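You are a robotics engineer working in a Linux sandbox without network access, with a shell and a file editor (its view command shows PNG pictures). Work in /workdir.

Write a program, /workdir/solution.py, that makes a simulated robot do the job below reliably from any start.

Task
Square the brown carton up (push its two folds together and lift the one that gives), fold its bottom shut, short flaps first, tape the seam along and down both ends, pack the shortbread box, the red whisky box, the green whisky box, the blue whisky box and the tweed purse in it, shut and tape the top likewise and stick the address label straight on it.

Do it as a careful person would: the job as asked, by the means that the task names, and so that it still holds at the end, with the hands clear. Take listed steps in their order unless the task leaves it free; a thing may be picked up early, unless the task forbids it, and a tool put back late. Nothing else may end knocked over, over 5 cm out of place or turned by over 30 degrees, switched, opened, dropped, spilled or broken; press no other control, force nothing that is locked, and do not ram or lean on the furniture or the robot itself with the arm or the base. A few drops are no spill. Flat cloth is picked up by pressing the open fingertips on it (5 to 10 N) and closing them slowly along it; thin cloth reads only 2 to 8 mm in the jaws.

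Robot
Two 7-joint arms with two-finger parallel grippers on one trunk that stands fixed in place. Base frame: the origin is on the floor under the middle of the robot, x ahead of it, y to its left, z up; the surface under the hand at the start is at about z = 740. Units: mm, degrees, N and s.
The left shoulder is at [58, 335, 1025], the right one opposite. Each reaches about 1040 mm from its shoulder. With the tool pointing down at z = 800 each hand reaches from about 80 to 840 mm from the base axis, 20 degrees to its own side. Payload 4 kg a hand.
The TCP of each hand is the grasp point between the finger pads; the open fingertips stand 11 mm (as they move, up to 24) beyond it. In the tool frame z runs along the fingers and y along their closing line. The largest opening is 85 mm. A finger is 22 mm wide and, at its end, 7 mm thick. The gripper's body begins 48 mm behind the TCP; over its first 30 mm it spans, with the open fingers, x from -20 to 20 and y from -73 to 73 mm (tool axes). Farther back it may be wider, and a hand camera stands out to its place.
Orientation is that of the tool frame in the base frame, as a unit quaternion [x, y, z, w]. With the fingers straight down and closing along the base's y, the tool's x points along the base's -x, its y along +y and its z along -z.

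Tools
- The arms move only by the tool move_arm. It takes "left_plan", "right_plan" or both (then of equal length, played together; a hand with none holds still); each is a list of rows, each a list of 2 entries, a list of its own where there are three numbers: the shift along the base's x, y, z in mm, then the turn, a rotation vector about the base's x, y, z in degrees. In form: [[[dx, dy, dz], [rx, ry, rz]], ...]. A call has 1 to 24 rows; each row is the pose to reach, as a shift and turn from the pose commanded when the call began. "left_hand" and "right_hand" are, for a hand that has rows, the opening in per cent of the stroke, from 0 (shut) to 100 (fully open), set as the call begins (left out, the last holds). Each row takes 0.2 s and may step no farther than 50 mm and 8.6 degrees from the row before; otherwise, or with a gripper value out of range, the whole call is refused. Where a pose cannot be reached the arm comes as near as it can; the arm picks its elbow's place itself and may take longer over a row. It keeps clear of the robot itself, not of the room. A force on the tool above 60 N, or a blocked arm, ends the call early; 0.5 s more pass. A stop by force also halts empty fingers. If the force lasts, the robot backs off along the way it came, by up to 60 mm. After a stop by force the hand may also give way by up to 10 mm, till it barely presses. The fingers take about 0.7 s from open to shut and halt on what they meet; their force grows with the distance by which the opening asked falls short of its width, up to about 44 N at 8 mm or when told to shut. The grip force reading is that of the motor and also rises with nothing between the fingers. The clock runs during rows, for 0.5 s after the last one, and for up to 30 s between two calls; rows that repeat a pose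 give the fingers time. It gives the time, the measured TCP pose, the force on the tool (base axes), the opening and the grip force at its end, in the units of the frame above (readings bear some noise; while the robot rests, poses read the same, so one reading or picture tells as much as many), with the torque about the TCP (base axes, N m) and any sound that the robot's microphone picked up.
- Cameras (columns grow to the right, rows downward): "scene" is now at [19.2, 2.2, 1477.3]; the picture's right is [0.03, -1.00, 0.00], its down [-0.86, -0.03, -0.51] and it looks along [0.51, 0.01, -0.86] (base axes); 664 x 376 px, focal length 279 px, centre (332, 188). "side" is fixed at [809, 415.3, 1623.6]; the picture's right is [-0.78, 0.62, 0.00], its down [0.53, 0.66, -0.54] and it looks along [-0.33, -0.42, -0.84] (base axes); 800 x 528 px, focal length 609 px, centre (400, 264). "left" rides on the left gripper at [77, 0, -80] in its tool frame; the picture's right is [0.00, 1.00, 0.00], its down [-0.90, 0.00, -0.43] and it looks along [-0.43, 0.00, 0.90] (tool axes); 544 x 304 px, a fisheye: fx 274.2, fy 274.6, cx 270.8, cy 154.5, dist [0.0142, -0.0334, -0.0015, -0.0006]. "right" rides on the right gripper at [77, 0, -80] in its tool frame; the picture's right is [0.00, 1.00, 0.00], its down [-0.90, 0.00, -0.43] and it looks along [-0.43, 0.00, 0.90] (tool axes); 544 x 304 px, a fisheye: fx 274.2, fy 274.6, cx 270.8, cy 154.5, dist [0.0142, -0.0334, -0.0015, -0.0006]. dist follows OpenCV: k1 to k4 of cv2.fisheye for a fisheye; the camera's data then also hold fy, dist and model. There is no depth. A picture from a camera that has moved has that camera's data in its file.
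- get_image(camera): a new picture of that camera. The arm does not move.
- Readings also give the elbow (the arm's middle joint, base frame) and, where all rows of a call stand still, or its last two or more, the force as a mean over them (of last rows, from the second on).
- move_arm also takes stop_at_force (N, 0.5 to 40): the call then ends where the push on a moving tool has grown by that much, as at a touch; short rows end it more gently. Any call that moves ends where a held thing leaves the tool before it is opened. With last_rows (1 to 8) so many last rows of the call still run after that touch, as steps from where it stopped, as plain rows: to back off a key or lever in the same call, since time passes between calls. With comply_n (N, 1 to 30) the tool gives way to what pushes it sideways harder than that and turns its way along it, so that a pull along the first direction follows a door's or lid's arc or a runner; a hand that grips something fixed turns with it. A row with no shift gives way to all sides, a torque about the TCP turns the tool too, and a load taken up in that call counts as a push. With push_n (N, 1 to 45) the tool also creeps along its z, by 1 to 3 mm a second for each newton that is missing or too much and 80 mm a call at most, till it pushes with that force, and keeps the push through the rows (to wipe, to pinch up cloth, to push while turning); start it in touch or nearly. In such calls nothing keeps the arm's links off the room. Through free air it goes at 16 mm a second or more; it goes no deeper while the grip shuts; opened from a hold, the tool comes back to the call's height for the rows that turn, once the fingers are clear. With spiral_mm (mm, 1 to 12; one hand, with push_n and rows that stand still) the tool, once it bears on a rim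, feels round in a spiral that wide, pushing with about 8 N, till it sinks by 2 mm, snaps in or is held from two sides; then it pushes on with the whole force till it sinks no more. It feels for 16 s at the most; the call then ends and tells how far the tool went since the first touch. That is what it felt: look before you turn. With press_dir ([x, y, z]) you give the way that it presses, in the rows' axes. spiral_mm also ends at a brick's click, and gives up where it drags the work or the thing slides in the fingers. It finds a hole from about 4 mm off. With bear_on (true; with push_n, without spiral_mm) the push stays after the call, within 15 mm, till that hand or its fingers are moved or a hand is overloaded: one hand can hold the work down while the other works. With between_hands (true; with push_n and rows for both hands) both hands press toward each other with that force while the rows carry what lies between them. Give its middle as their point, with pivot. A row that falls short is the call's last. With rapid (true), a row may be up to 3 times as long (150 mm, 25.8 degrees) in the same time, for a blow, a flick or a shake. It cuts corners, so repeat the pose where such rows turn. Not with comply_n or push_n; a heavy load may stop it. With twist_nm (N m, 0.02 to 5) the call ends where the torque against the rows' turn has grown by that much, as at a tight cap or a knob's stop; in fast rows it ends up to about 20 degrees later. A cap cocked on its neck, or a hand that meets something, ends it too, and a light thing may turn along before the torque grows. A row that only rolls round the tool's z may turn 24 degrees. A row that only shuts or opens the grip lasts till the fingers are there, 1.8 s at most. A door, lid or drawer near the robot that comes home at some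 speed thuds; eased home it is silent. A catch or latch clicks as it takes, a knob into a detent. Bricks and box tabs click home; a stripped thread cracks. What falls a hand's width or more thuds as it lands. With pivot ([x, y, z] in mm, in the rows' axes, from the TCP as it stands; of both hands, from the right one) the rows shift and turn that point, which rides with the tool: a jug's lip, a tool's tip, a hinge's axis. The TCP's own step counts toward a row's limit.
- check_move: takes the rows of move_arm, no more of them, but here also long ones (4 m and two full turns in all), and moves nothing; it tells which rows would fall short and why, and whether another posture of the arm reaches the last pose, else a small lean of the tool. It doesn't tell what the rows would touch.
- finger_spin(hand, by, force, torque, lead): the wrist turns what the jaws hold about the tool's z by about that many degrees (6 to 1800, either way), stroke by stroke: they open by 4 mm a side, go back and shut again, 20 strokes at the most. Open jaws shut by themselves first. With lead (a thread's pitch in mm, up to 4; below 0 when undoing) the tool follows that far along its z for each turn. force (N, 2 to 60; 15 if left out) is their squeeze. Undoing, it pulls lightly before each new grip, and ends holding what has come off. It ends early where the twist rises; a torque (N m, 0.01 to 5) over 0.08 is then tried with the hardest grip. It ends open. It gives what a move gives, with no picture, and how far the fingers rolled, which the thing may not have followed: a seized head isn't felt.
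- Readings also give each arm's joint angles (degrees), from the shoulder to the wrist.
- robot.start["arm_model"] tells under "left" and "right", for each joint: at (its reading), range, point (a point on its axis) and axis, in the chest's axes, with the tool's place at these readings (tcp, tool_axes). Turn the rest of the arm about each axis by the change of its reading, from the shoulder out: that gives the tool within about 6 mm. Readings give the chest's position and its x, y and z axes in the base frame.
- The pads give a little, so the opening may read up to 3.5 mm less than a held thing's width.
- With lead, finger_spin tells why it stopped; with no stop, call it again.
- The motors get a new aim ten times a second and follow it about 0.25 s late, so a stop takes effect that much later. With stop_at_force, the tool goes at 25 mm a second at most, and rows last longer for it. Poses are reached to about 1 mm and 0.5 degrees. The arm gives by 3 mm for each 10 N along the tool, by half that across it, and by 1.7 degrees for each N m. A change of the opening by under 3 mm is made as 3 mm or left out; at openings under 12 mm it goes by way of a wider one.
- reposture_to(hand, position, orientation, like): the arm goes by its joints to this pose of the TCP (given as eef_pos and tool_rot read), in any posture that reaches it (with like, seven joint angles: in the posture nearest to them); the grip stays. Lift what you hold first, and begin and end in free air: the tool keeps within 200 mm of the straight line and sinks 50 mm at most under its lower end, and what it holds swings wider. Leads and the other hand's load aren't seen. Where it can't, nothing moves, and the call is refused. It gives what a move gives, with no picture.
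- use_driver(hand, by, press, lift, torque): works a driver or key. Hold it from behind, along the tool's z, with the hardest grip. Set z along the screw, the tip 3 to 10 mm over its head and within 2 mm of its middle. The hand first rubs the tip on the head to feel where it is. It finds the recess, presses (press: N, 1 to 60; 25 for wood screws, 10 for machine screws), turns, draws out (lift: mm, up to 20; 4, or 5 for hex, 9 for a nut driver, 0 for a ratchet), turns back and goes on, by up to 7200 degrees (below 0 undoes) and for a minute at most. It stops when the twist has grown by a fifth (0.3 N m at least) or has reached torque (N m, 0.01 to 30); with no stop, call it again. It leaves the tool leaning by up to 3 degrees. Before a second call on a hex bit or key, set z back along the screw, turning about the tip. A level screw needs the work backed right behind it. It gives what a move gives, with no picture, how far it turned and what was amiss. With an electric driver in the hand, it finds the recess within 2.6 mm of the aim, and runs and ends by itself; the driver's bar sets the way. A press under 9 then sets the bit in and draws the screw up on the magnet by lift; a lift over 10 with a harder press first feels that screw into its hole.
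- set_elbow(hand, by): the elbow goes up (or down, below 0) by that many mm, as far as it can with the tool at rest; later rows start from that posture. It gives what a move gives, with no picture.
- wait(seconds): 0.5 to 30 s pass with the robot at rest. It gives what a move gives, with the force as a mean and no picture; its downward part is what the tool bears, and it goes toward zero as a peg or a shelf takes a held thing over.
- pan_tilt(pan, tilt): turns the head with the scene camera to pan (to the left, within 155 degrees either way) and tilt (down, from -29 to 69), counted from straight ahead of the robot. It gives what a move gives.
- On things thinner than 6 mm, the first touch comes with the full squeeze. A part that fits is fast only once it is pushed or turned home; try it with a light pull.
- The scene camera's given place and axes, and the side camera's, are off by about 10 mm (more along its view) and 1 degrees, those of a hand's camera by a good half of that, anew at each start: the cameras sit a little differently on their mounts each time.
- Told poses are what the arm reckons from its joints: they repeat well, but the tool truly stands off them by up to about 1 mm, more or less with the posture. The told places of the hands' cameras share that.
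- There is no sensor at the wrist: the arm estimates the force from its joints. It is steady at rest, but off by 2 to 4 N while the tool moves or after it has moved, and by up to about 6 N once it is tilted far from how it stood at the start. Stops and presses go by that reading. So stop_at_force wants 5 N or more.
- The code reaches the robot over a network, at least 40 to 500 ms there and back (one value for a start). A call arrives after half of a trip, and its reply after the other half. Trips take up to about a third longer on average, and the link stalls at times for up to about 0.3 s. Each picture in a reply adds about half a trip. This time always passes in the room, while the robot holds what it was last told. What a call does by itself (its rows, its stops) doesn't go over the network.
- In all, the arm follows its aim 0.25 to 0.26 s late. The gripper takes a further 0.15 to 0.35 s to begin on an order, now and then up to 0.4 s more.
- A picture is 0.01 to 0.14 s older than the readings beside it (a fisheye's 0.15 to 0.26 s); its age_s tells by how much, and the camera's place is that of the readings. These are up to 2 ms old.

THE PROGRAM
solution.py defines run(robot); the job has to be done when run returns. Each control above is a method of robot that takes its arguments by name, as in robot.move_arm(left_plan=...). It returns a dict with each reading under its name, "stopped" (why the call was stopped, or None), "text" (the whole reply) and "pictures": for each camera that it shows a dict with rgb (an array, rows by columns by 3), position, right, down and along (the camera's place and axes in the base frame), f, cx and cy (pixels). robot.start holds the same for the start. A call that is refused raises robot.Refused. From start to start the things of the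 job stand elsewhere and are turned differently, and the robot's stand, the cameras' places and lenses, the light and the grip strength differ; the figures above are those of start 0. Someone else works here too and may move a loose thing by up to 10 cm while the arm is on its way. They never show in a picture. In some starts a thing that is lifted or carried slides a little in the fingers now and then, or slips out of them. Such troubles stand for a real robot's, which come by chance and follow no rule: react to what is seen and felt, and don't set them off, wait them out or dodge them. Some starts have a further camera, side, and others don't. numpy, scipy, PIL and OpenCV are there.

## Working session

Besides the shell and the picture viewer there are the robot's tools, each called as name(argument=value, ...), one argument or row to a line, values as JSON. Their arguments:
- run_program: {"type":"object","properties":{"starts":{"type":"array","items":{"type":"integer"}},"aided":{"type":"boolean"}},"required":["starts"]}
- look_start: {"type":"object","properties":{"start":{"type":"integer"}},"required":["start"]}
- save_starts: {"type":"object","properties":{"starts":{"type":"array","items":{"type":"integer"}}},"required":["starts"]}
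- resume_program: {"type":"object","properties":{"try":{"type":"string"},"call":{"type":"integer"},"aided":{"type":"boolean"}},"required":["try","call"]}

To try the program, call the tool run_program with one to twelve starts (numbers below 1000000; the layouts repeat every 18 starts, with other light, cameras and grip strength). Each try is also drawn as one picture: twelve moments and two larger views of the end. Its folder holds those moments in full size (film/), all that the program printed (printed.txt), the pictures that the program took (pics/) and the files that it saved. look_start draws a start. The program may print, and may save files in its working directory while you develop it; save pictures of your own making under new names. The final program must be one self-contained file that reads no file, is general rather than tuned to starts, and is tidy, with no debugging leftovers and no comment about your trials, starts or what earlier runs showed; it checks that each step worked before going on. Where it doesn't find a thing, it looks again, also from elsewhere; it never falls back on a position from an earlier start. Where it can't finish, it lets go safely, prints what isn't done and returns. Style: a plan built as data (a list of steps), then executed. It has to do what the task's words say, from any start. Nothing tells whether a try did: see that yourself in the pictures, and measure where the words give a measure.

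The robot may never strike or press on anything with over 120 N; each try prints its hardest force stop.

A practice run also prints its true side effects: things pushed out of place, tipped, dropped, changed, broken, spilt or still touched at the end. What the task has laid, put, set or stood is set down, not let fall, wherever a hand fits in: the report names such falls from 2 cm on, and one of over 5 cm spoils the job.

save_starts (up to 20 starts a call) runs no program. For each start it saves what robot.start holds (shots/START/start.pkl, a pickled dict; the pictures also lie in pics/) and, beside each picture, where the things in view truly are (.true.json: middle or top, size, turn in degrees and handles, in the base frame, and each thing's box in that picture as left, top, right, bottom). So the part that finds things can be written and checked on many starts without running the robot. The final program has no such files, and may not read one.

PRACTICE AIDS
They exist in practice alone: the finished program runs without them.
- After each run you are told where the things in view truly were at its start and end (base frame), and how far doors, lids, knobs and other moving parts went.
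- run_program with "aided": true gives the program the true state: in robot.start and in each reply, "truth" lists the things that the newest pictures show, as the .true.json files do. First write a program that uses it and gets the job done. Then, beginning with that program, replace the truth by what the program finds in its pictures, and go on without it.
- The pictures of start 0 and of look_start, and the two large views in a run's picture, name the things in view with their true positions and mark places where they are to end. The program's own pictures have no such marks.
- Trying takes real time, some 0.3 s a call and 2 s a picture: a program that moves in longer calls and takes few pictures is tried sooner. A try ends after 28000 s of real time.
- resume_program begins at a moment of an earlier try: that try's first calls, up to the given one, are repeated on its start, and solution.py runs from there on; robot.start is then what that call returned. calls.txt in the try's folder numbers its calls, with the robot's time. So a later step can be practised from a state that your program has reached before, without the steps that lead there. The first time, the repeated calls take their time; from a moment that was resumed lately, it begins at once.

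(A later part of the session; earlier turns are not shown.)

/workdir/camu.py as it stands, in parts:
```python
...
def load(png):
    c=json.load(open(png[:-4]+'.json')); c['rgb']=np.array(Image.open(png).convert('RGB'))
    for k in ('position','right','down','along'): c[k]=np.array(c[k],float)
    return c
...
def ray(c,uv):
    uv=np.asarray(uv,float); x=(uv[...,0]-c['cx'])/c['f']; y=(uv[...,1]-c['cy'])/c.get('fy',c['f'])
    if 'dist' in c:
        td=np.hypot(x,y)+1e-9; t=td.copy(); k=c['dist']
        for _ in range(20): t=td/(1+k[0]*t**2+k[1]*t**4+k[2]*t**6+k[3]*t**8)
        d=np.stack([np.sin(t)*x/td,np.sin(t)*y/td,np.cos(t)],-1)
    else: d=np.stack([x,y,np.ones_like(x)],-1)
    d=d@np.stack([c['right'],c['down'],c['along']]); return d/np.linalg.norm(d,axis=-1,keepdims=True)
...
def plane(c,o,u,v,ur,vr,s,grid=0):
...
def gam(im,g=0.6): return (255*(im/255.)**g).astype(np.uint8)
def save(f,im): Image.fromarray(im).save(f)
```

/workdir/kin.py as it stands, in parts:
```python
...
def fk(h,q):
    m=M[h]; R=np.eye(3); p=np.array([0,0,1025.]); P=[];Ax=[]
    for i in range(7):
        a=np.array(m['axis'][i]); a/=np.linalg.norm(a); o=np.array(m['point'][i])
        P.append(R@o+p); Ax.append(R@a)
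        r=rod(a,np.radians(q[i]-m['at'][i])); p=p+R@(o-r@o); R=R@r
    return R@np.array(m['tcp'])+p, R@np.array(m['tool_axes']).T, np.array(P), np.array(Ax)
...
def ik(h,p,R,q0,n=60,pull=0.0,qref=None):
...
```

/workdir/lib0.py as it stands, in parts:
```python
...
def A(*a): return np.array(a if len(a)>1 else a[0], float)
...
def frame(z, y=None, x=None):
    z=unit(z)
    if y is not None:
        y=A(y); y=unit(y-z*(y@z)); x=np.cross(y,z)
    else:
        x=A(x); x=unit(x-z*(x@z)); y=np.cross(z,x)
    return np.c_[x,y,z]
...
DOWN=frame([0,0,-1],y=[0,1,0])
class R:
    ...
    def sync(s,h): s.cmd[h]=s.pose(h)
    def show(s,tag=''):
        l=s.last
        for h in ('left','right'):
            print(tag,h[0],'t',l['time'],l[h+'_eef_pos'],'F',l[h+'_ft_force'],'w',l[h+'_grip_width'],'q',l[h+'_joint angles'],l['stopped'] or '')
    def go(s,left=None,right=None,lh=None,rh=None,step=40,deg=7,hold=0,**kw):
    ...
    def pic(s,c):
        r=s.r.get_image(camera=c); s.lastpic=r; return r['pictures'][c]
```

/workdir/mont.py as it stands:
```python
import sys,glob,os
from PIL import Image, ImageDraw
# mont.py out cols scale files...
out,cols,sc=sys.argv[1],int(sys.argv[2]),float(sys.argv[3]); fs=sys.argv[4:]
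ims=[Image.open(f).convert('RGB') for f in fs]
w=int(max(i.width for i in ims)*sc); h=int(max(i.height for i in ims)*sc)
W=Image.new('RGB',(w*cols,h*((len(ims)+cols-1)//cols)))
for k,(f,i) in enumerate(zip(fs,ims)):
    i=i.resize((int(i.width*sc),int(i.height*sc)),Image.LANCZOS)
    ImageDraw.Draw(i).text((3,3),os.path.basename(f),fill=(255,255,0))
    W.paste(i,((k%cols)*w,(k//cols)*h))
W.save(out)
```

View /workdir/v/a.png

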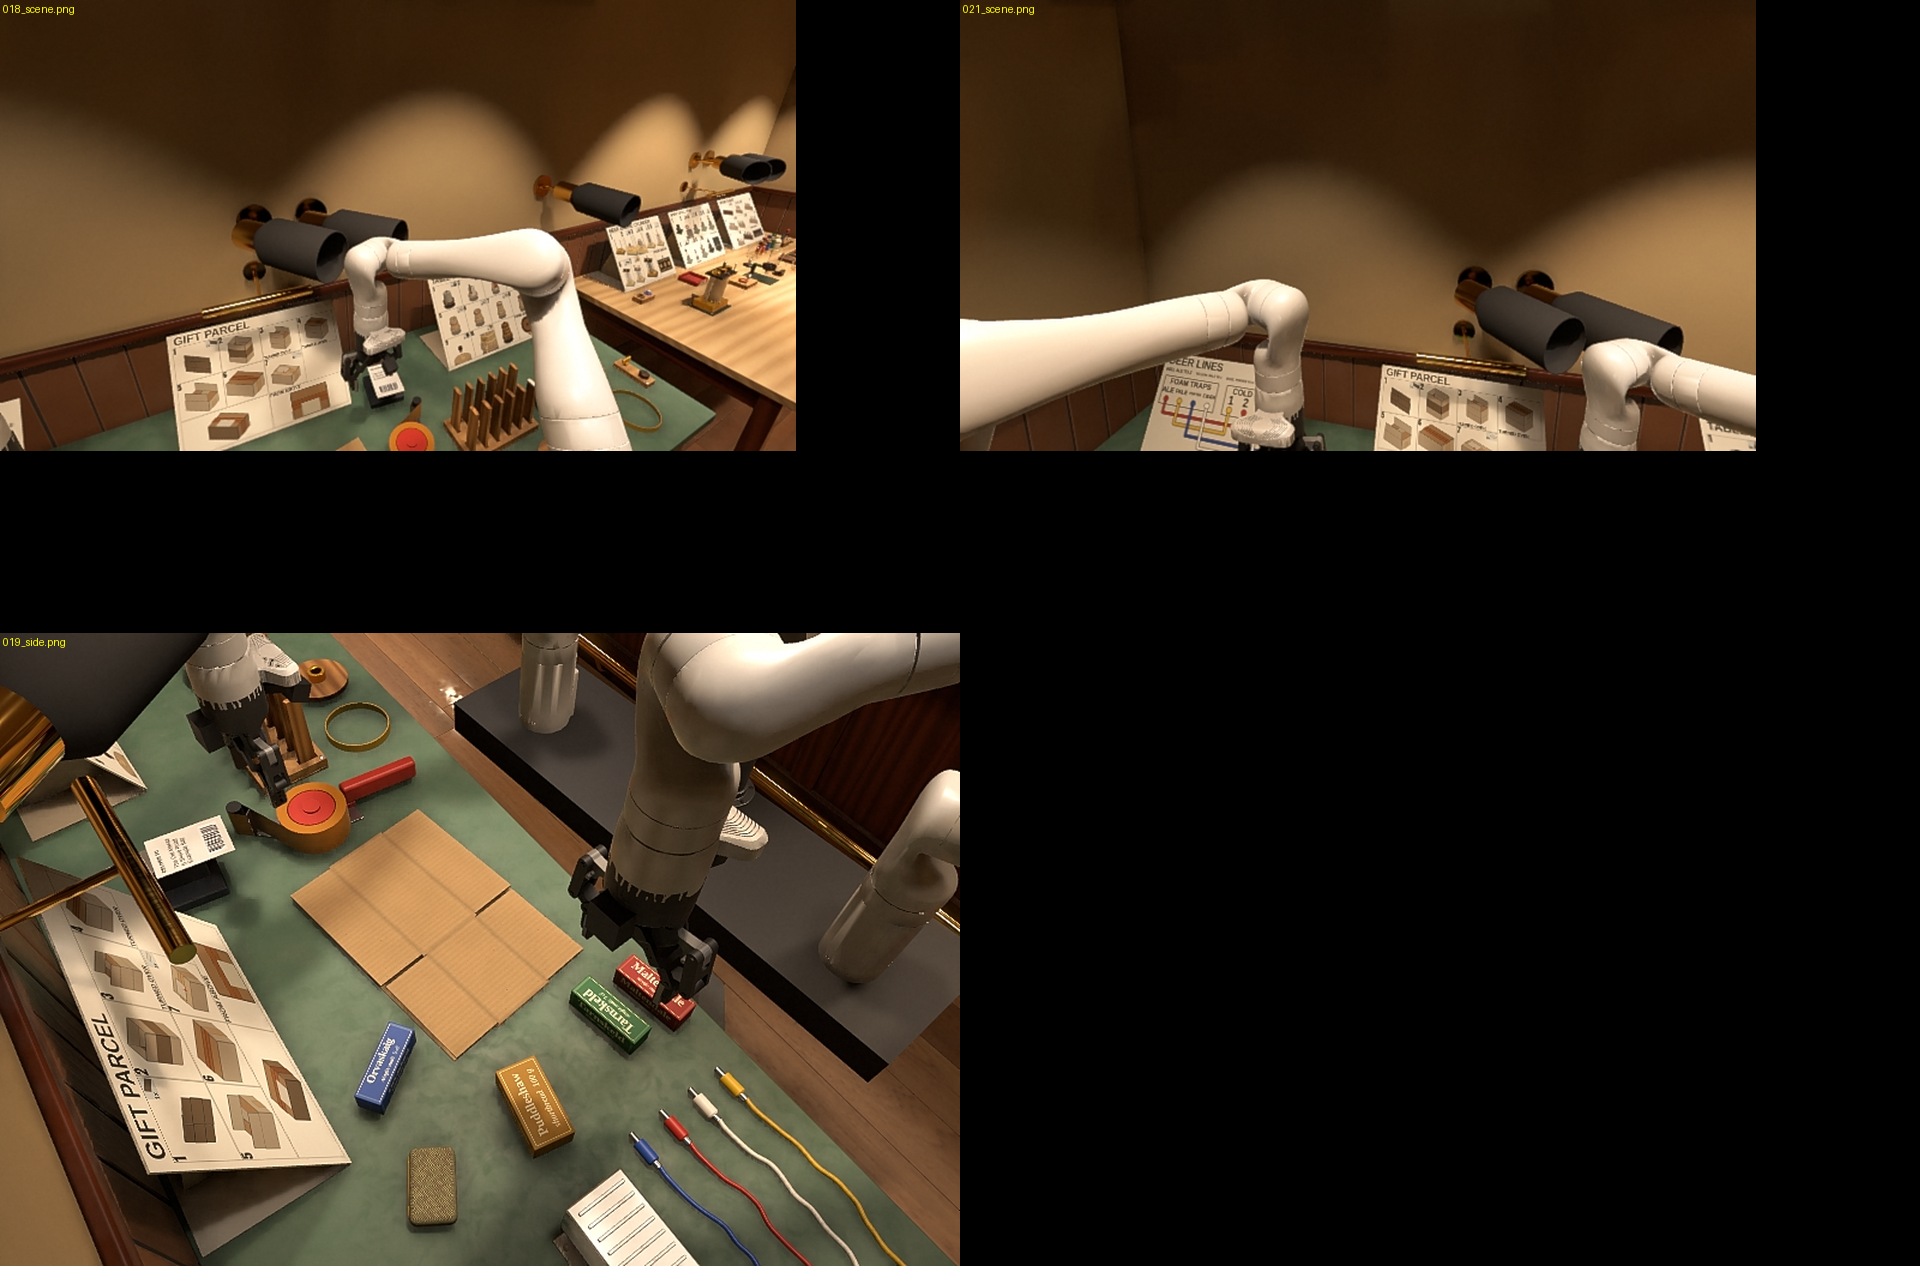

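```bash
cd /workdir; cat > t3.py <<'E'
def run(robot):
    r=R(robot)
    F=frame([1,0,0.2],x=[0,0,1])
    def rp(h,p,Rm,like=None):
        r.last=robot.reposture_to(hand=h,position=list(p),orientation=Rot.from_matrix(Rm).as_quat().tolist(),**({'like':like} if like else {})); r.sync(h); r.show()
    rp('right',[450,-450,1200],frame([1,0.1,0.4],x=[0,0,1])); r.pic('right')
    rp('left',[480,200,1250],frame([1,-0.9,0.4],x=[0,0,1])); r.pic('left')
    r.go(right=([450,-650,1150],frame([1,0.7,0.4],x=[0,0,1]))); r.pic('right')
    r.go(right=([500,-250,1000],frame([1,0,0.9],x=[0,0,1]))); r.pic('right'); r.show()
    # look at the right gripper with the left one
    r.go(right=([480,-150,950],frame([1,0,-1],x=[1,0,1])),rh=0)
    r.go(left=([400,60,1000],frame([0,-1,0.43],x=[0,0,1]))); r.pic('left'); r.show()
    r.go(right=([480,-150,950],None),rh=100,hold=4); r.pic('left')
    r.go(right=([480,-150,950],frame([1,0,-1],x=[0,1,0]))); r.pic('left'); r.show()
    r.go(right=([480,-150,950],None),rh=0,hold=4); r.pic('left'); r.pic('side'); r.pic('scene')
E
cat lib0.py t3.py > solution.py
```

```text
(no output)
```

run_program(
  starts=[0],
)

```text
start 0: the program crashed; ended at 0 s after 1 calls; force stops 0; side effects: none; picture: runs/004_start0/film.png
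truly, at the start (base frame, mm): brown carton middle [483.0, -17.0, 742.0], turned -86.0 degrees; shortbread box middle [566.0, 215.0, 758.0], turned -105.0 degrees; brown carton inside top [439.0, -21.0, 818.0], turned -86.0 degrees; whisky box middle [333.0, 197.0, 758.0], turned 94.0 degrees; whisky box middle [403.0, 183.0, 758.0], turned -85.0 degrees; whisky box middle [678.0, 57.0, 758.0], turned -149.0 degrees; tweed purse middle [722.0, 212.0, 752.0], turned 54.0 degrees; address label middle [710.0, -386.0, 815.0], turned -101.0 degrees; brown carton back bottom flap middle [406.0, -173.0, 751.0], turned to 0.0 degrees (shut 90.0, open 0.0); brown carton back wall middle [495.0, -167.0, 751.0], turned to 178.0 degrees (shut 90.0, open 0.0); blue connector middle [495.0, 341.0, 748.0], turned 176.0 degrees; red connector middle [445.0, 344.0, 748.0], turned 176.0 degrees; white connector middle [395.0, 347.0, 748.0], turned 176.0 degrees; brown carton back top flap middle [583.0, -160.0, 751.0], turned to 0.0 degrees (shut 90.0, open 0.0); yellow connector middle [348.0, 350.0, 748.0], turned 176.0 degrees; red tape gun middle [486.0, -361.0, 769.0], turned -9.0 degrees
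truly, at the end (base frame, mm): brown carton middle [483.0, -17.0, 742.0], turned -86.0 degrees; shortbread box middle [566.0, 215.0, 758.0], turned -105.0 degrees; brown carton inside top [439.0, -21.0, 818.0], turned -86.0 degrees; whisky box middle [333.0, 197.0, 758.0], turned 94.0 degrees; whisky box middle [403.0, 183.0, 758.0], turned -85.0 degrees; whisky box middle [678.0, 57.0, 758.0], turned -149.0 degrees; tweed purse middle [722.0, 212.0, 752.0], turned 54.0 degrees; address label middle [710.0, -386.0, 815.0], turned -101.0 degrees; brown carton back bottom flap middle [406.0, -173.0, 751.0], turned to 0.0 degrees (shut 90.0, open 0.0); brown carton back wall middle [495.0, -167.0, 751.0], turned to 178.0 degrees (shut 90.0, open 0.0); blue connector middle [495.0, 341.0, 748.0], turned 176.0 degrees; red connector middle [445.0, 344.0, 748.0], turned 176.0 degrees; white connector middle [395.0, 347.0, 748.0], turned 176.0 degrees; brown carton back top flap middle [583.0, -160.0, 751.0], turned to 0.0 degrees (shut 90.0, open 0.0); yellow connector middle [348.0, 350.0, 748.0], turned 176.0 degrees; red tape gun middle [486.0, -361.0, 769.0], turned -9.0 degrees
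truly, parts that move: brown carton back bottom flap turns from 90 (shut) to 0 (open) degrees: 0 at the start, 0 to 0 on the way, 0 at the end; brown carton back wall turns from 90 (shut) to 0 (open) degrees: 178 at the start, 178 to 178 on the way, 178 at the end; brown carton back top flap turns from 90 (shut) to 0 (open) degrees: 0 at the start, 0 to 0 on the way, 0 at the end
Traceback (most recent call last):
  File "solution.py", line 65, in run
    rp('right',[450,-450,1200],frame([1,0.1,0.4],x=[0,0,1])); r.pic('right')
    ~~^^^^^^^^^^^^^^^^^^^^^^^^^^^^^^^^^^^^^^^^^^^^^^^^^^^^^^
  File "solution.py", line 64, in rp
    r.last=robot.reposture_to(hand=h,position=list(p),orientation=Rot.from_matrix(Rm).as_quat().tolist(),**({'like':like} if like else {})); r.sync(h); r.show()
           ~~~~~~~~~~~~~~~~~~^^^^^^^^^^^^^^^^^^^^^^^^^^^^^^^^^^^^^^^^^^^^^^^^^^^^^^^^^^^^^^^^^^^^^^^^^^^^^^^^^^^^^^^^^^^^^^^^^^^^^^^^^^^^^^
Refused: it found no way there; nothing moved
```

```bash
cd /workdir; cat > chk.py <<'E'
from kin import *
from lib0 import *
Q0={'left':[-19.4,25.3,-49.1,81.3,19,81.9,150.2],'right':[-17.4,19,-54.9,87.9,15.7,81.1,141.5]}
def path(h,poses,q=None):
    q=np.array(Q0[h] if q is None else q,float); p,Rm=fk(h,q)[:2]
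    for P,T in poses:
        P=A(P); rv=Rot.from_matrix(T@Rm.T).as_rotvec(); worst=0
        for s in np.linspace(0,1,12)[1:]:
            q,e,a=ik(h,p+(P-p)*s,Rot.from_rotvec(rv*s).as_matrix()@Rm,q,n=16,pull=0.05); worst=max(worst,e+a)
        p,Rm=P,T; print(h,P,q,round(worst,1),'wrist',fk(h,q)[2][5],'elbow',fk(h,q)[2][3])
    return q
E
python3 -c "
from chk import *
Z=[0,0,-1]
path('left',[([560,250,1200],frame([1,-0.5,-0.3],x=Z)),([640,250,1300],frame([1,-1.0,-0.3],x=Z)),([600,100,1200],frame([1,-1.0,-0.1],x=Z)),([520,80,930],frame([0.2,-1,-0.6],x=Z))])
path('right',[([560,-250,1100],frame([1,0,-0.4],x=Z)),([620,-350,1100],frame([1,0,-0.1],x=Z)),([450,-180,900],frame([0,0,-1],y=[0,1,0])),([450,-180,900],frame([0,0,-1],x=[0,1,0]))])
"
```

```text
left [ 560.  250. 1200.] [-104.4   15.3 -103.4  124.    71.3  -22.3  132.9] 0.0 wrist [ 292.7  383.8 1280.3] elbow [  21.2  428.1 1432.6]
left [ 640.  250. 1300.] [-66.7  23.6 -67.3  90.4 119.6 -41.9  90.6] 0.0 wrist [ 426.   464.1 1364.4] elbow [ 115.9  483.2 1413. ]
left [ 600.  100. 1200.] [-38.1  19.6 -50.3 119.   53.6 -41.  154.7] 0.0 wrist [ 381.9  318.5 1221.9] elbow [ 162.6  420.4 1423. ]
left [520.  80. 930.] [-23.   41.8 -31.1 112.7 109.7 -40.8 139.8] 0.0 wrist [ 467.9  341.5 1087.1] elbow [ 313.4  444.4 1340.9]
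right [ 560. -250. 1100.] [-89.  -29.3 -80.1 133.8  41.1 -29.7 118.5] 0.0 wrist [ 272.7 -250.  1215.1] elbow [  45.8 -118.7 1388.8]
right [ 620. -350. 1100.] [-132.6  -51.1  -90.7  137.8   29.8  -81.1  117.6] 0.0 wrist [ 312.1 -350.  1131. ] elbow [ 275.4  -77.9 1284.3]
right [ 450. -180.  900.] [-114.6  -51.9  -94.9  103.2  126.7  -78.1   32.1] 0.0 wrist [ 450.  -179.7 1209.5] elbow [ 188.3  -20.  1279.3]
right [ 450. -180.  900.] [-114.1  -59.2  -86.4  103.1  120.8  -86.4  -52.8] 0.0 wrist [ 450.1 -179.7 1209.5] elbow [ 198.8    7.5 1234.8]
```

```bash
cd /workdir; cat > t3.py <<'E'
def run(robot):
    r=R(robot); Z=[0,0,-1]
    r.go(right=([400,-200,950],DOWN))
    robot.pan_tilt(pan=-15,tilt=15); r.pic('scene')
    r.go(left=([560,250,1200],frame([1,-0.5,-0.3],x=Z))); r.pic('left'); r.show()
    r.go(left=([680,250,1300],frame([0.6,-1.0,-0.3],x=Z))); r.pic('left'); r.show()
    r.go(left=([600,50,1150],frame([1,-1.0,-0.1],x=Z))); r.pic('left'); r.show()
    r.go(left=([520,80,950],frame([0.1,-1,-0.5],x=Z)),right=([500,-100,860],DOWN)); r.pic('left'); r.show()
    r.go(right=([500,-100,860],DOWN),rh=0,hold=4); r.pic('left')
    r.go(right=([500,-100,860],frame(Z,x=[0,1,0]))); r.pic('left'); r.show()
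    r.go(right=([500,-100,860],None),rh=50,hold=4); r.pic('left')
    r.go(right=([500,-100,860],None),rh=100,hold=4); r.pic('left')
    r.go(right=([500,-100,860],frame(Z,x=[1,0,0]))); r.pic('left'); r.show()
    r.go(right=([540,-340,900],None)); r.pic('right')
    r.go(right=([440,-360,900],None)); r.pic('right')
    r.go(right=([540,-410,860],None)); r.pic('right'); r.show()
E
cat lib0.py t3.py > solution.py
```

```text
(no output)
```

run_program(
  starts=[0],
  aided=true,
)

```text
start 0: the program ran to its end; ended at 36 s after 27 calls; force stops 0; side effects: none; picture: runs/005_start0/film.png
truly, at the start (base frame, mm): brown carton middle [483.0, -17.0, 742.0], turned -86.0 degrees; shortbread box middle [566.0, 215.0, 758.0], turned -105.0 degrees; brown carton inside top [439.0, -21.0, 818.0], turned -86.0 degrees; whisky box middle [333.0, 197.0, 758.0], turned 94.0 degrees; whisky box middle [403.0, 183.0, 758.0], turned -85.0 degrees; whisky box middle [678.0, 57.0, 758.0], turned -149.0 degrees; tweed purse middle [722.0, 212.0, 752.0], turned 54.0 degrees; address label middle [710.0, -386.0, 815.0], turned -101.0 degrees; brown carton back bottom flap middle [406.0, -173.0, 751.0], turned to 0.0 degrees (shut 90.0, open 0.0); brown carton back wall middle [495.0, -167.0, 751.0], turned to 178.0 degrees (shut 90.0, open 0.0); blue connector middle [495.0, 341.0, 748.0], turned 176.0 degrees; red connector middle [445.0, 344.0, 748.0], turned 176.0 degrees; white connector middle [395.0, 347.0, 748.0], turned 176.0 degrees; brown carton back top flap middle [583.0, -160.0, 751.0], turned to 0.0 degrees (shut 90.0, open 0.0); yellow connector middle [348.0, 350.0, 748.0], turned 176.0 degrees; red tape gun middle [486.0,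 -361.0, 769.0], turned -9.0 degrees
truly, at the end (base frame, mm): brown carton middle [483.0, -17.0, 742.0], turned -86.0 degrees; shortbread box middle [566.0, 215.0, 758.0], turned -105.0 degrees; brown carton inside top [439.0, -21.0, 818.0], turned -86.0 degrees; whisky box middle [333.0, 197.0, 758.0], turned 94.0 degrees; whisky box middle [403.0, 183.0, 758.0], turned -85.0 degrees; whisky box middle [678.0, 57.0, 758.0], turned -149.0 degrees; tweed purse middle [722.0, 212.0, 752.0], turned 54.0 degrees; address label middle [710.0, -386.0, 815.0], turned -101.0 degrees; oak stave middle [522.0, -491.0, 815.0], turned -4.0 degrees; red tape gun middle [486.0, -361.0, 769.0], turned -9.0 degrees; oak stave middle [458.0, -487.0, 815.0], turned -4.0 degrees; oak stave middle [519.0, -528.0, 815.0], turned -4.0 degrees; oak stave middle [455.0, -524.0, 815.0], turned -4.0 degrees; oak stave middle [517.0, -565.0, 815.0], turned -4.0 degrees; oak stave middle [453.0, -561.0, 815.0], turned -4.0 degrees; oak stave middle [515.0, -602.0, 815.0], turned -4.0 degrees
truly, parts that move: brown carton back bottom flap turns from 90 (shut) to 0 (open) degrees: 0 at the start, 0 to 0 on the way, 0 at the end; brown carton back wall turns from 90 (shut) to 0 (open) degrees: 178 at the start, 178 to 178 on the way, 178 at the end; brown carton back top flap turns from 90 (shut) to 0 (open) degrees: 0 at the start, 0 to 0 on the way, 0 at the end; brown carton front bottom flap turns from 90 (shut) to 0 (open) degrees: 0 at the start, 0 to 0 on the way, 0 at the end; brown carton left bottom flap turns from 90 (shut) to 0 (open) degrees: 0 at the start, 0 to 0 on the way, 0 at the end; brown carton left wall turns from 90 (shut) to 0 (open) degrees: 2 at the start,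 2 to 2 on the way, 2 at the end; brown carton front top flap turns from 90 (shut) to 0 (open) degrees: 0 at the start, 0 to 0 on the way, 0 at the end; brown carton left top flap turns from 90 (shut) to 0 (open) degrees: 0 at the start, 0 to 0 on the way, 0 at the end
 l t 6.6 [559.8, 249.6, 1199.7] F [0.9, 1.4, -2.1] w 85.2 q [-95.4, 25.0, -105.0, 124.1, 46.7, -10.2, 161.5] 
 r t 6.6 [399.9, -199.6, 949.9] F [0.5, 0.9, -0.1] w 85.2 q [-18.8, 21.8, -52.3, 108.4, 20.1, 59.4, 137.9] 
 l t 10.9 [680.2, 250.4, 1300.3] F [1.1, -0.7, -2.8] w 85.2 q [-47.0, 33.8, -50.4, 67.4, 131.6, -61.6, 82.7] 
 r t 10.9 [399.9, -199.6, 949.9] F [0.9, 0.7, -0.2] w 85.2 q [-18.8, 21.9, -52.3, 108.3, 20.1, 59.4, 137.9] 
 l t 13.8 [600.2, 50.8, 1150.6] F [1.9, -0.6, -0.7] w 85.2 q [-22.1, 25.4, -42.7, 122.5, 36.3, -45.1, 173.4] 
 r t 13.8 [399.9, -199.5, 949.9] F [0.6, 1.7, -0.8] w 85.2 q [-18.7, 21.9, -52.3, 108.3, 20.1, 59.4, 137.9] 
 l t 17.0 [520.6, 80.3, 950.6] F [-0.7, -0.7, 0.5] w 85.2 q [-24.3, 43.5, -31.3, 107.4, 117.0, -48.7, 135.8] 
 r t 17.0 [499.7, -100.5, 859.6] F [0.7, -0.2, 0.0] w 85.2 q [3.1, 43.5, -41.3, 91.0, 32.5, 57.9, 125.7] 
 l t 23.2 [520.5, 80.4, 950.5] F [-0.9, -0.4, -0.1] w 85.2 q [-24.3, 43.6, -31.4, 107.4, 117.0, -48.7, 135.8] 
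 r t 23.2 [500.1, -100.1, 860.2] F [0.3, 0.2, 0.2] w 0.0 q [16.1, 37.9, -18.2, 91.4, 14.1, 52.9, 50.8] 
 l t 31.2 [520.5, 80.3, 950.6] F [-0.8, -0.4, -0.1] w 85.2 q [-24.3, 43.6, -31.4, 107.4, 117.0, -48.7, 135.8] 
 r t 31.2 [500.4, -99.9, 859.7] F [-0.2, 1.5, -1.3] w 85.2 q [30.9, 36.3, 5.5, 92.1, -4.2, 51.8, -24.1] 
 l t 36.2 [520.4, 79.7, 950.3] F [-0.1, 0.0, 0.0] w 85.2 q [-24.3, 43.5, -31.4, 107.5, 116.9, -48.6, 135.8] 
 r t 36.2 [540.5, -410.1, 859.6] F [-1.1, -0.7, -0.3] w 85.2 q [-5.8, 35.4, 6.1, 93.9, -4.7, 51.0, 13.6]
```

```bash
cd /workdir/runs/005_start0/pics; ls *.png | tr '\n' ' '; python3 /workdir/mont.py /workdir/v/a.png 2 1.3 $(ls *scene.png | tail -1) $(ls *left.png | sed -n 2,4p); cd /workdir; python3 -c "
from camu import *
import glob
L=sorted(glob.glob('runs/005_start0/pics/*left.png'))[4:]
ims=[]
for f in L:
    c=load(f); c['rgb']=gam(c['rgb'],0.5)
    ims.append(plane(c,[500,-100,860],[-1,0,0],[0,0,-1],(-130,130),(-200,50),2.2,20))
save('v/b.png',np.vstack([np.hstack(ims[:3]),np.hstack(ims[3:6])]))
R=sorted(glob.glob('runs/005_start0/pics/*right.png'))[1:]
ims=[]
for f,z in zip(R,(797,782,797)):
    c=load(f); c['rgb']=gam(c['rgb'],0.7); print(c['position'])
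    ims.append(plane(c,[0,0,z],[1,0,0],[0,-1,0],(310,650),(295,455),3,20))
save('v/c.png',np.vstack(ims))
"
```

```text
000_left.png 000_right.png 000_scene.png 000_side.png 003_scene.png 005_left.png 008_left.png 010_left.png 013_left.png 015_left.png 018_left.png 020_left.png 022_left.png 025_left.png 027_right.png 029_right.png 031_right.png [ 616.8 -341.4  980.6]
[ 516.9 -360.8  980.4]
[ 617.7 -411.   940. ]
```

View /workdir/v/a.png

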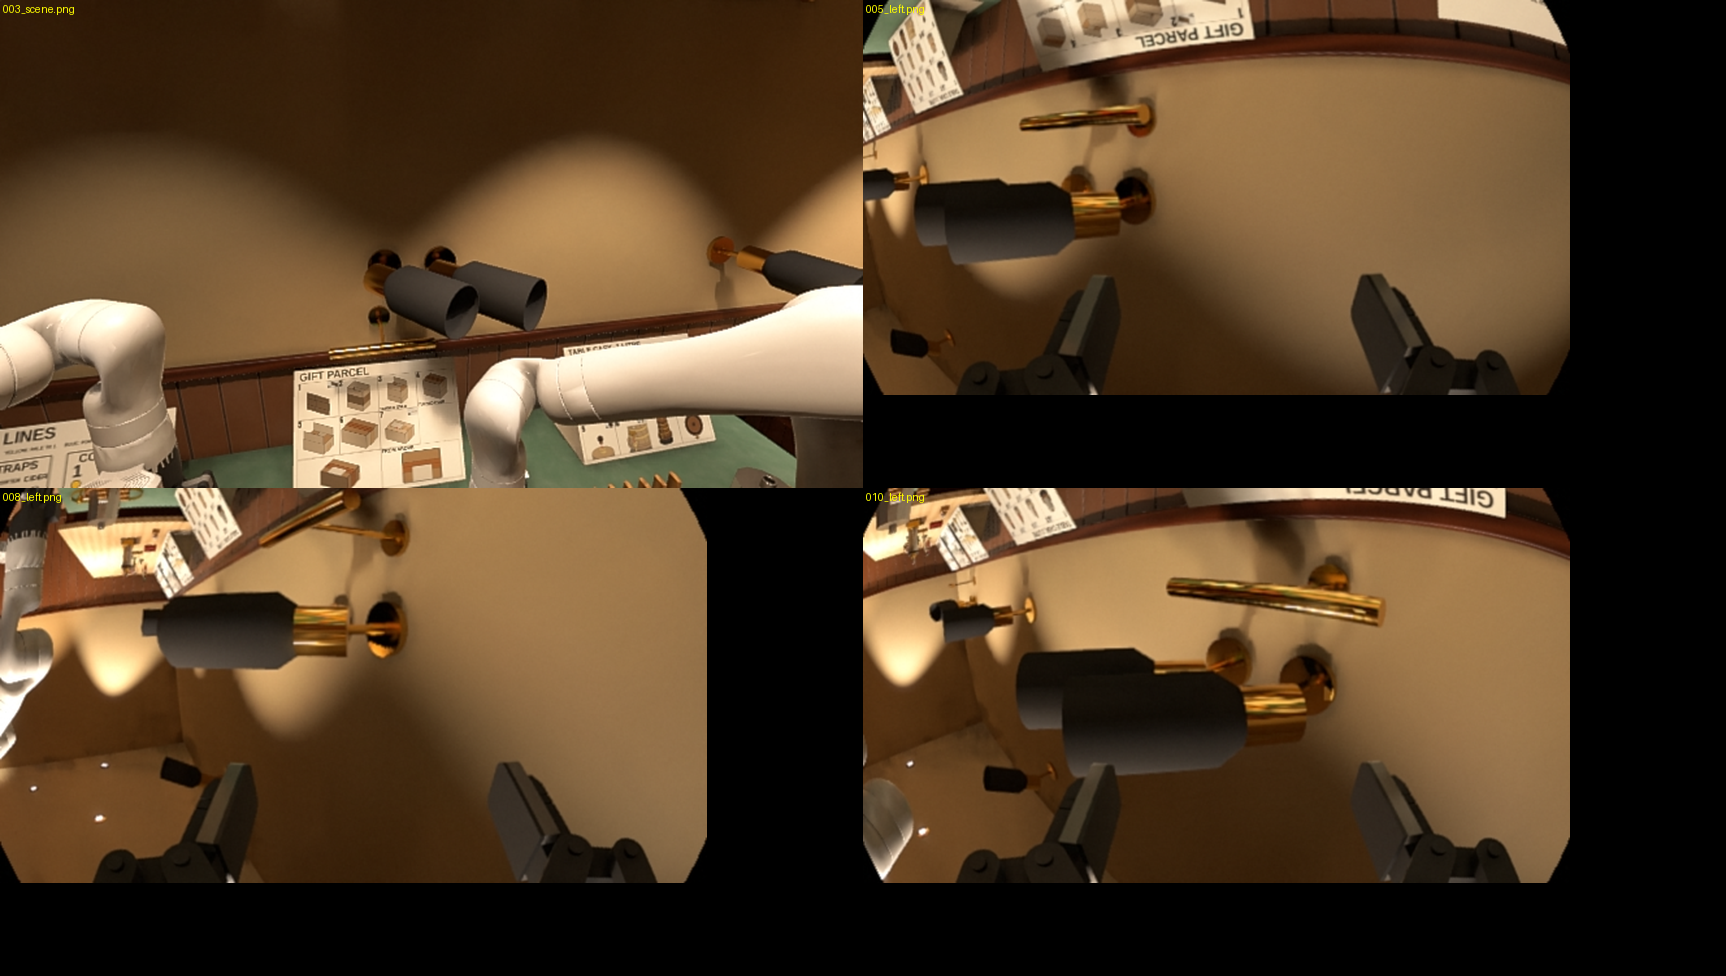

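View /workdir/v/b.png

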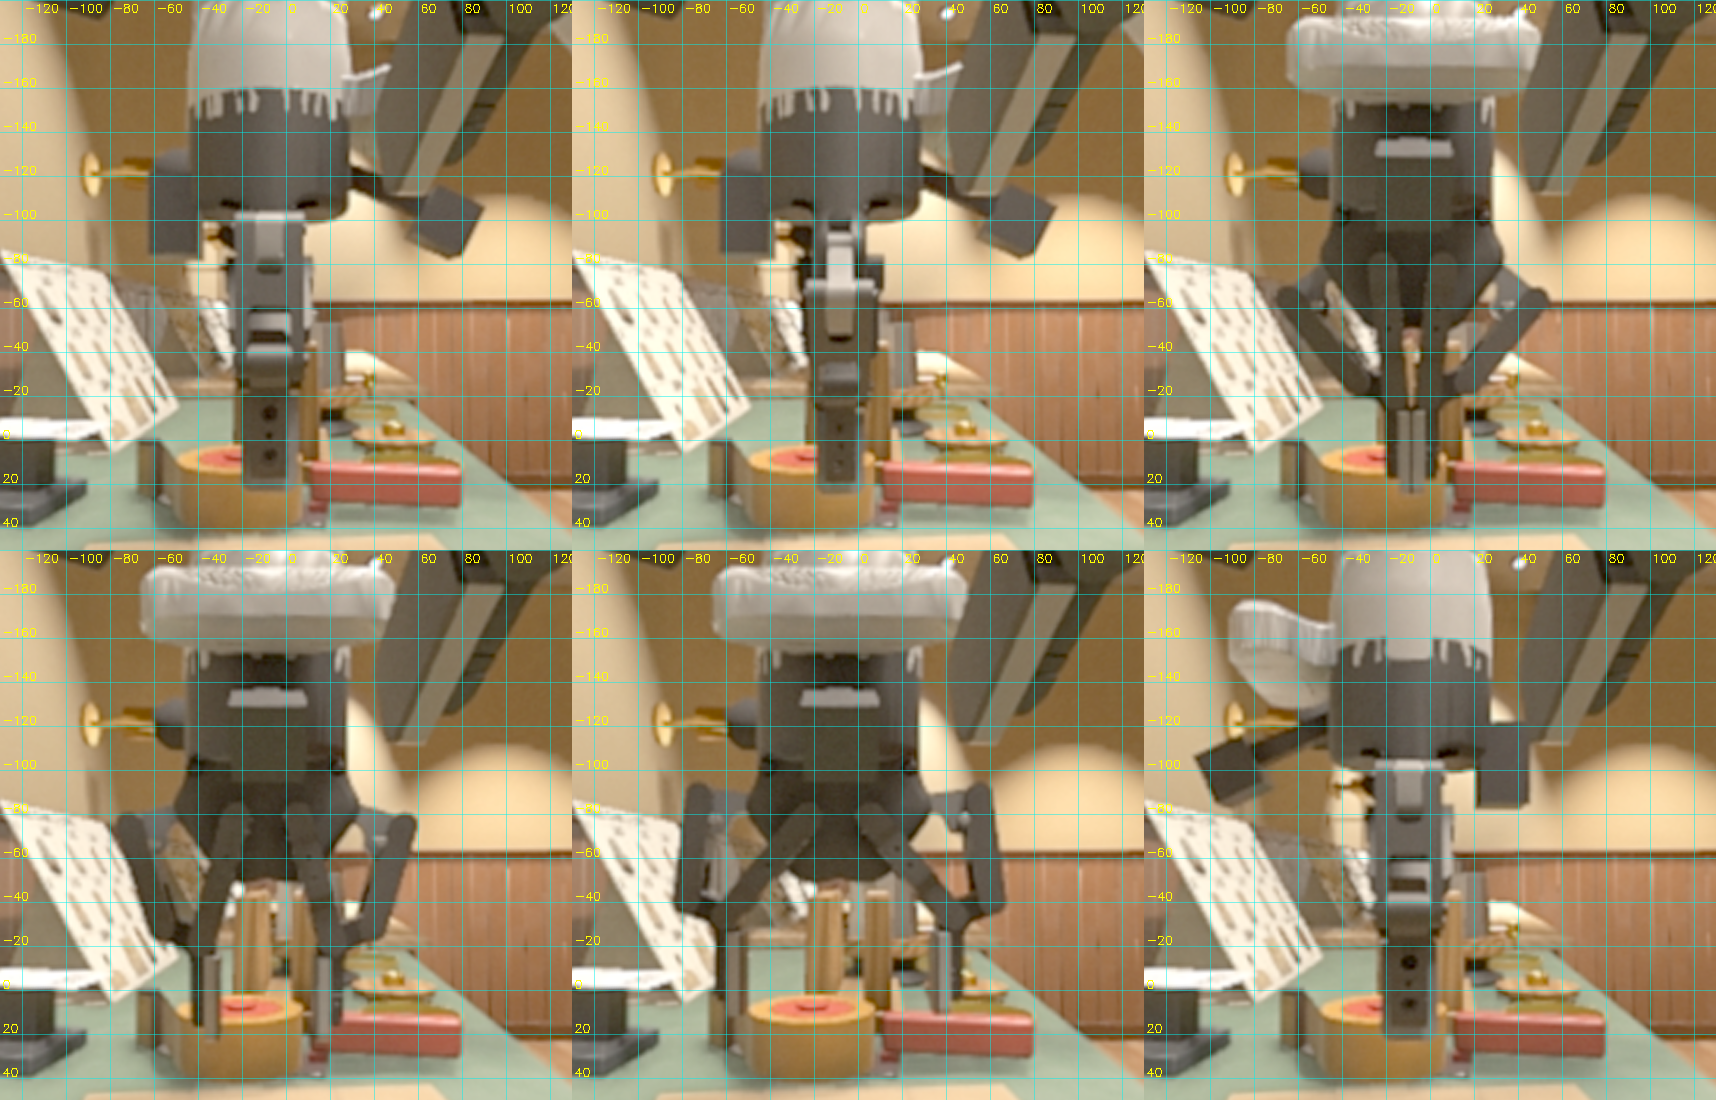

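View /workdir/v/c.png

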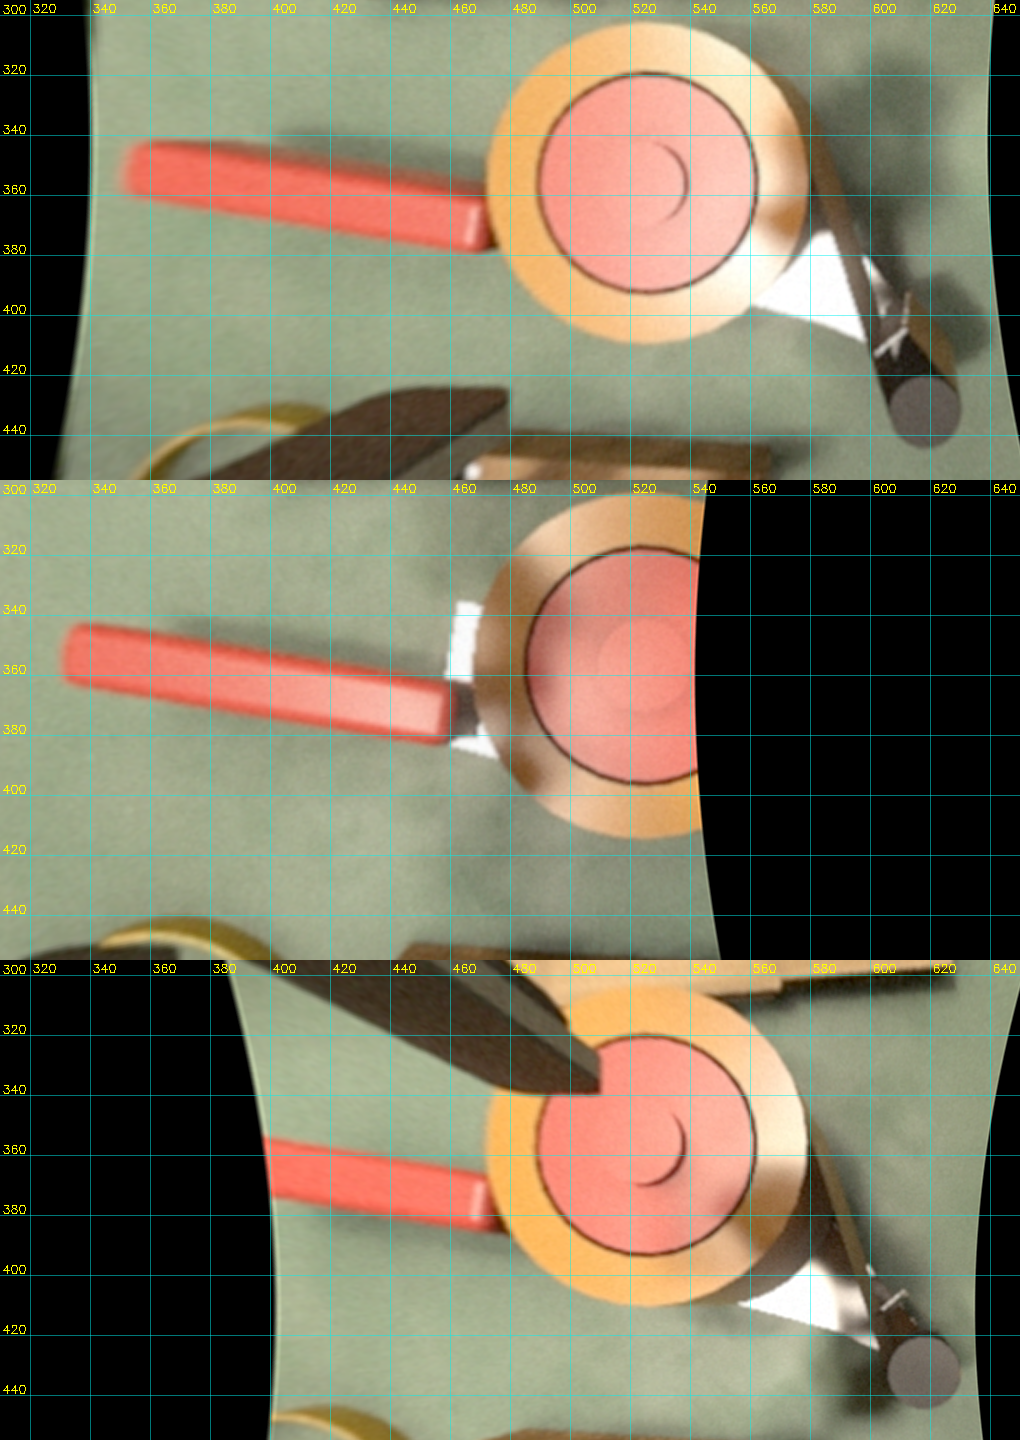

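```bash
cd /workdir; cat > tri.py <<'E'
from camu import *
np.set_printoptions(precision=0, suppress=True)
P='runs/005_start0/pics/'
cs={'s':load(P+'003_scene.png'),'a':load(P+'005_left.png'),'b':load(P+'008_left.png'),'c':load(P+'010_left.png')}
off={'s':(0,0),'a':(863,0),'b':(0,488),'c':(863,488)}
def tri(**o):
    Am=np.zeros((3,3));b=np.zeros(3)
    for k,uv in o.items():
        d=ray(cs[k],(np.array(uv)-off[k])/1.3); M=np.eye(3)-np.outer(d,d); Am+=M;b+=M@cs[k]['position']
    return np.linalg.solve(Am,b)
print('A front',tri(s=(462,311),a=(948,228),b=(165,632),c=(1068,728)))
print('A neck',tri(s=(390,282),a=(1074,215),b=(294,630),c=(1245,717)))
print('A wall',tri(s=(384,263),a=(1135,198),b=(387,630),c=(1309,686)))
print('B front',tri(s=(535,304),a=(918,214),c=(1020,690)))
print('B wall',tri(s=(440,260),a=(1078,183),c=(1229,660)))
print('bar L',tri(s=(331,354),a=(1148,111),b=(352,498),c=(1380,612)))
print('bar R',tri(s=(434,344),a=(1021,125),b=(262,541),c=(1168,586)))
E
python3 tri.py
python3 -c "
from camu import *
import cv2
ims=[]
for i in range(18):
    c=load(f'shots/{i}/pics/000_scene.png')
    im=plane(c,[0,0,740],[0,-1,0],[-1,0,0],(-900,900),(-1100,-150),0.35)
    for x in (300,500,700,900): cv2.line(im,(0,int((1100-x)*.35)),(700,int((1100-x)*.35)),(0,200,200),1)
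    for y in (-400,0,400): cv2.line(im,(int((900-y)*.35),0),(int((900-y)*.35),400),(0,200,200),1)
    cv2.putText(im,str(i),(5,20),0,0.7,(255,255,0),2)
    ims.append(im)
save('v/a.png',np.vstack([np.hstack(ims[k:k+3]) for k in range(0,18,3)]))
"
```

```text
A front [ 651. -242. 1255.]
A neck [ 822. -131. 1259.]
A wall [ 980. -136. 1260.]
B front [ 648. -401. 1252.]
B wall [ 982. -297. 1249.]
bar L [ 823.   13. 1111.]
bar R [ 798. -228. 1112.]
```

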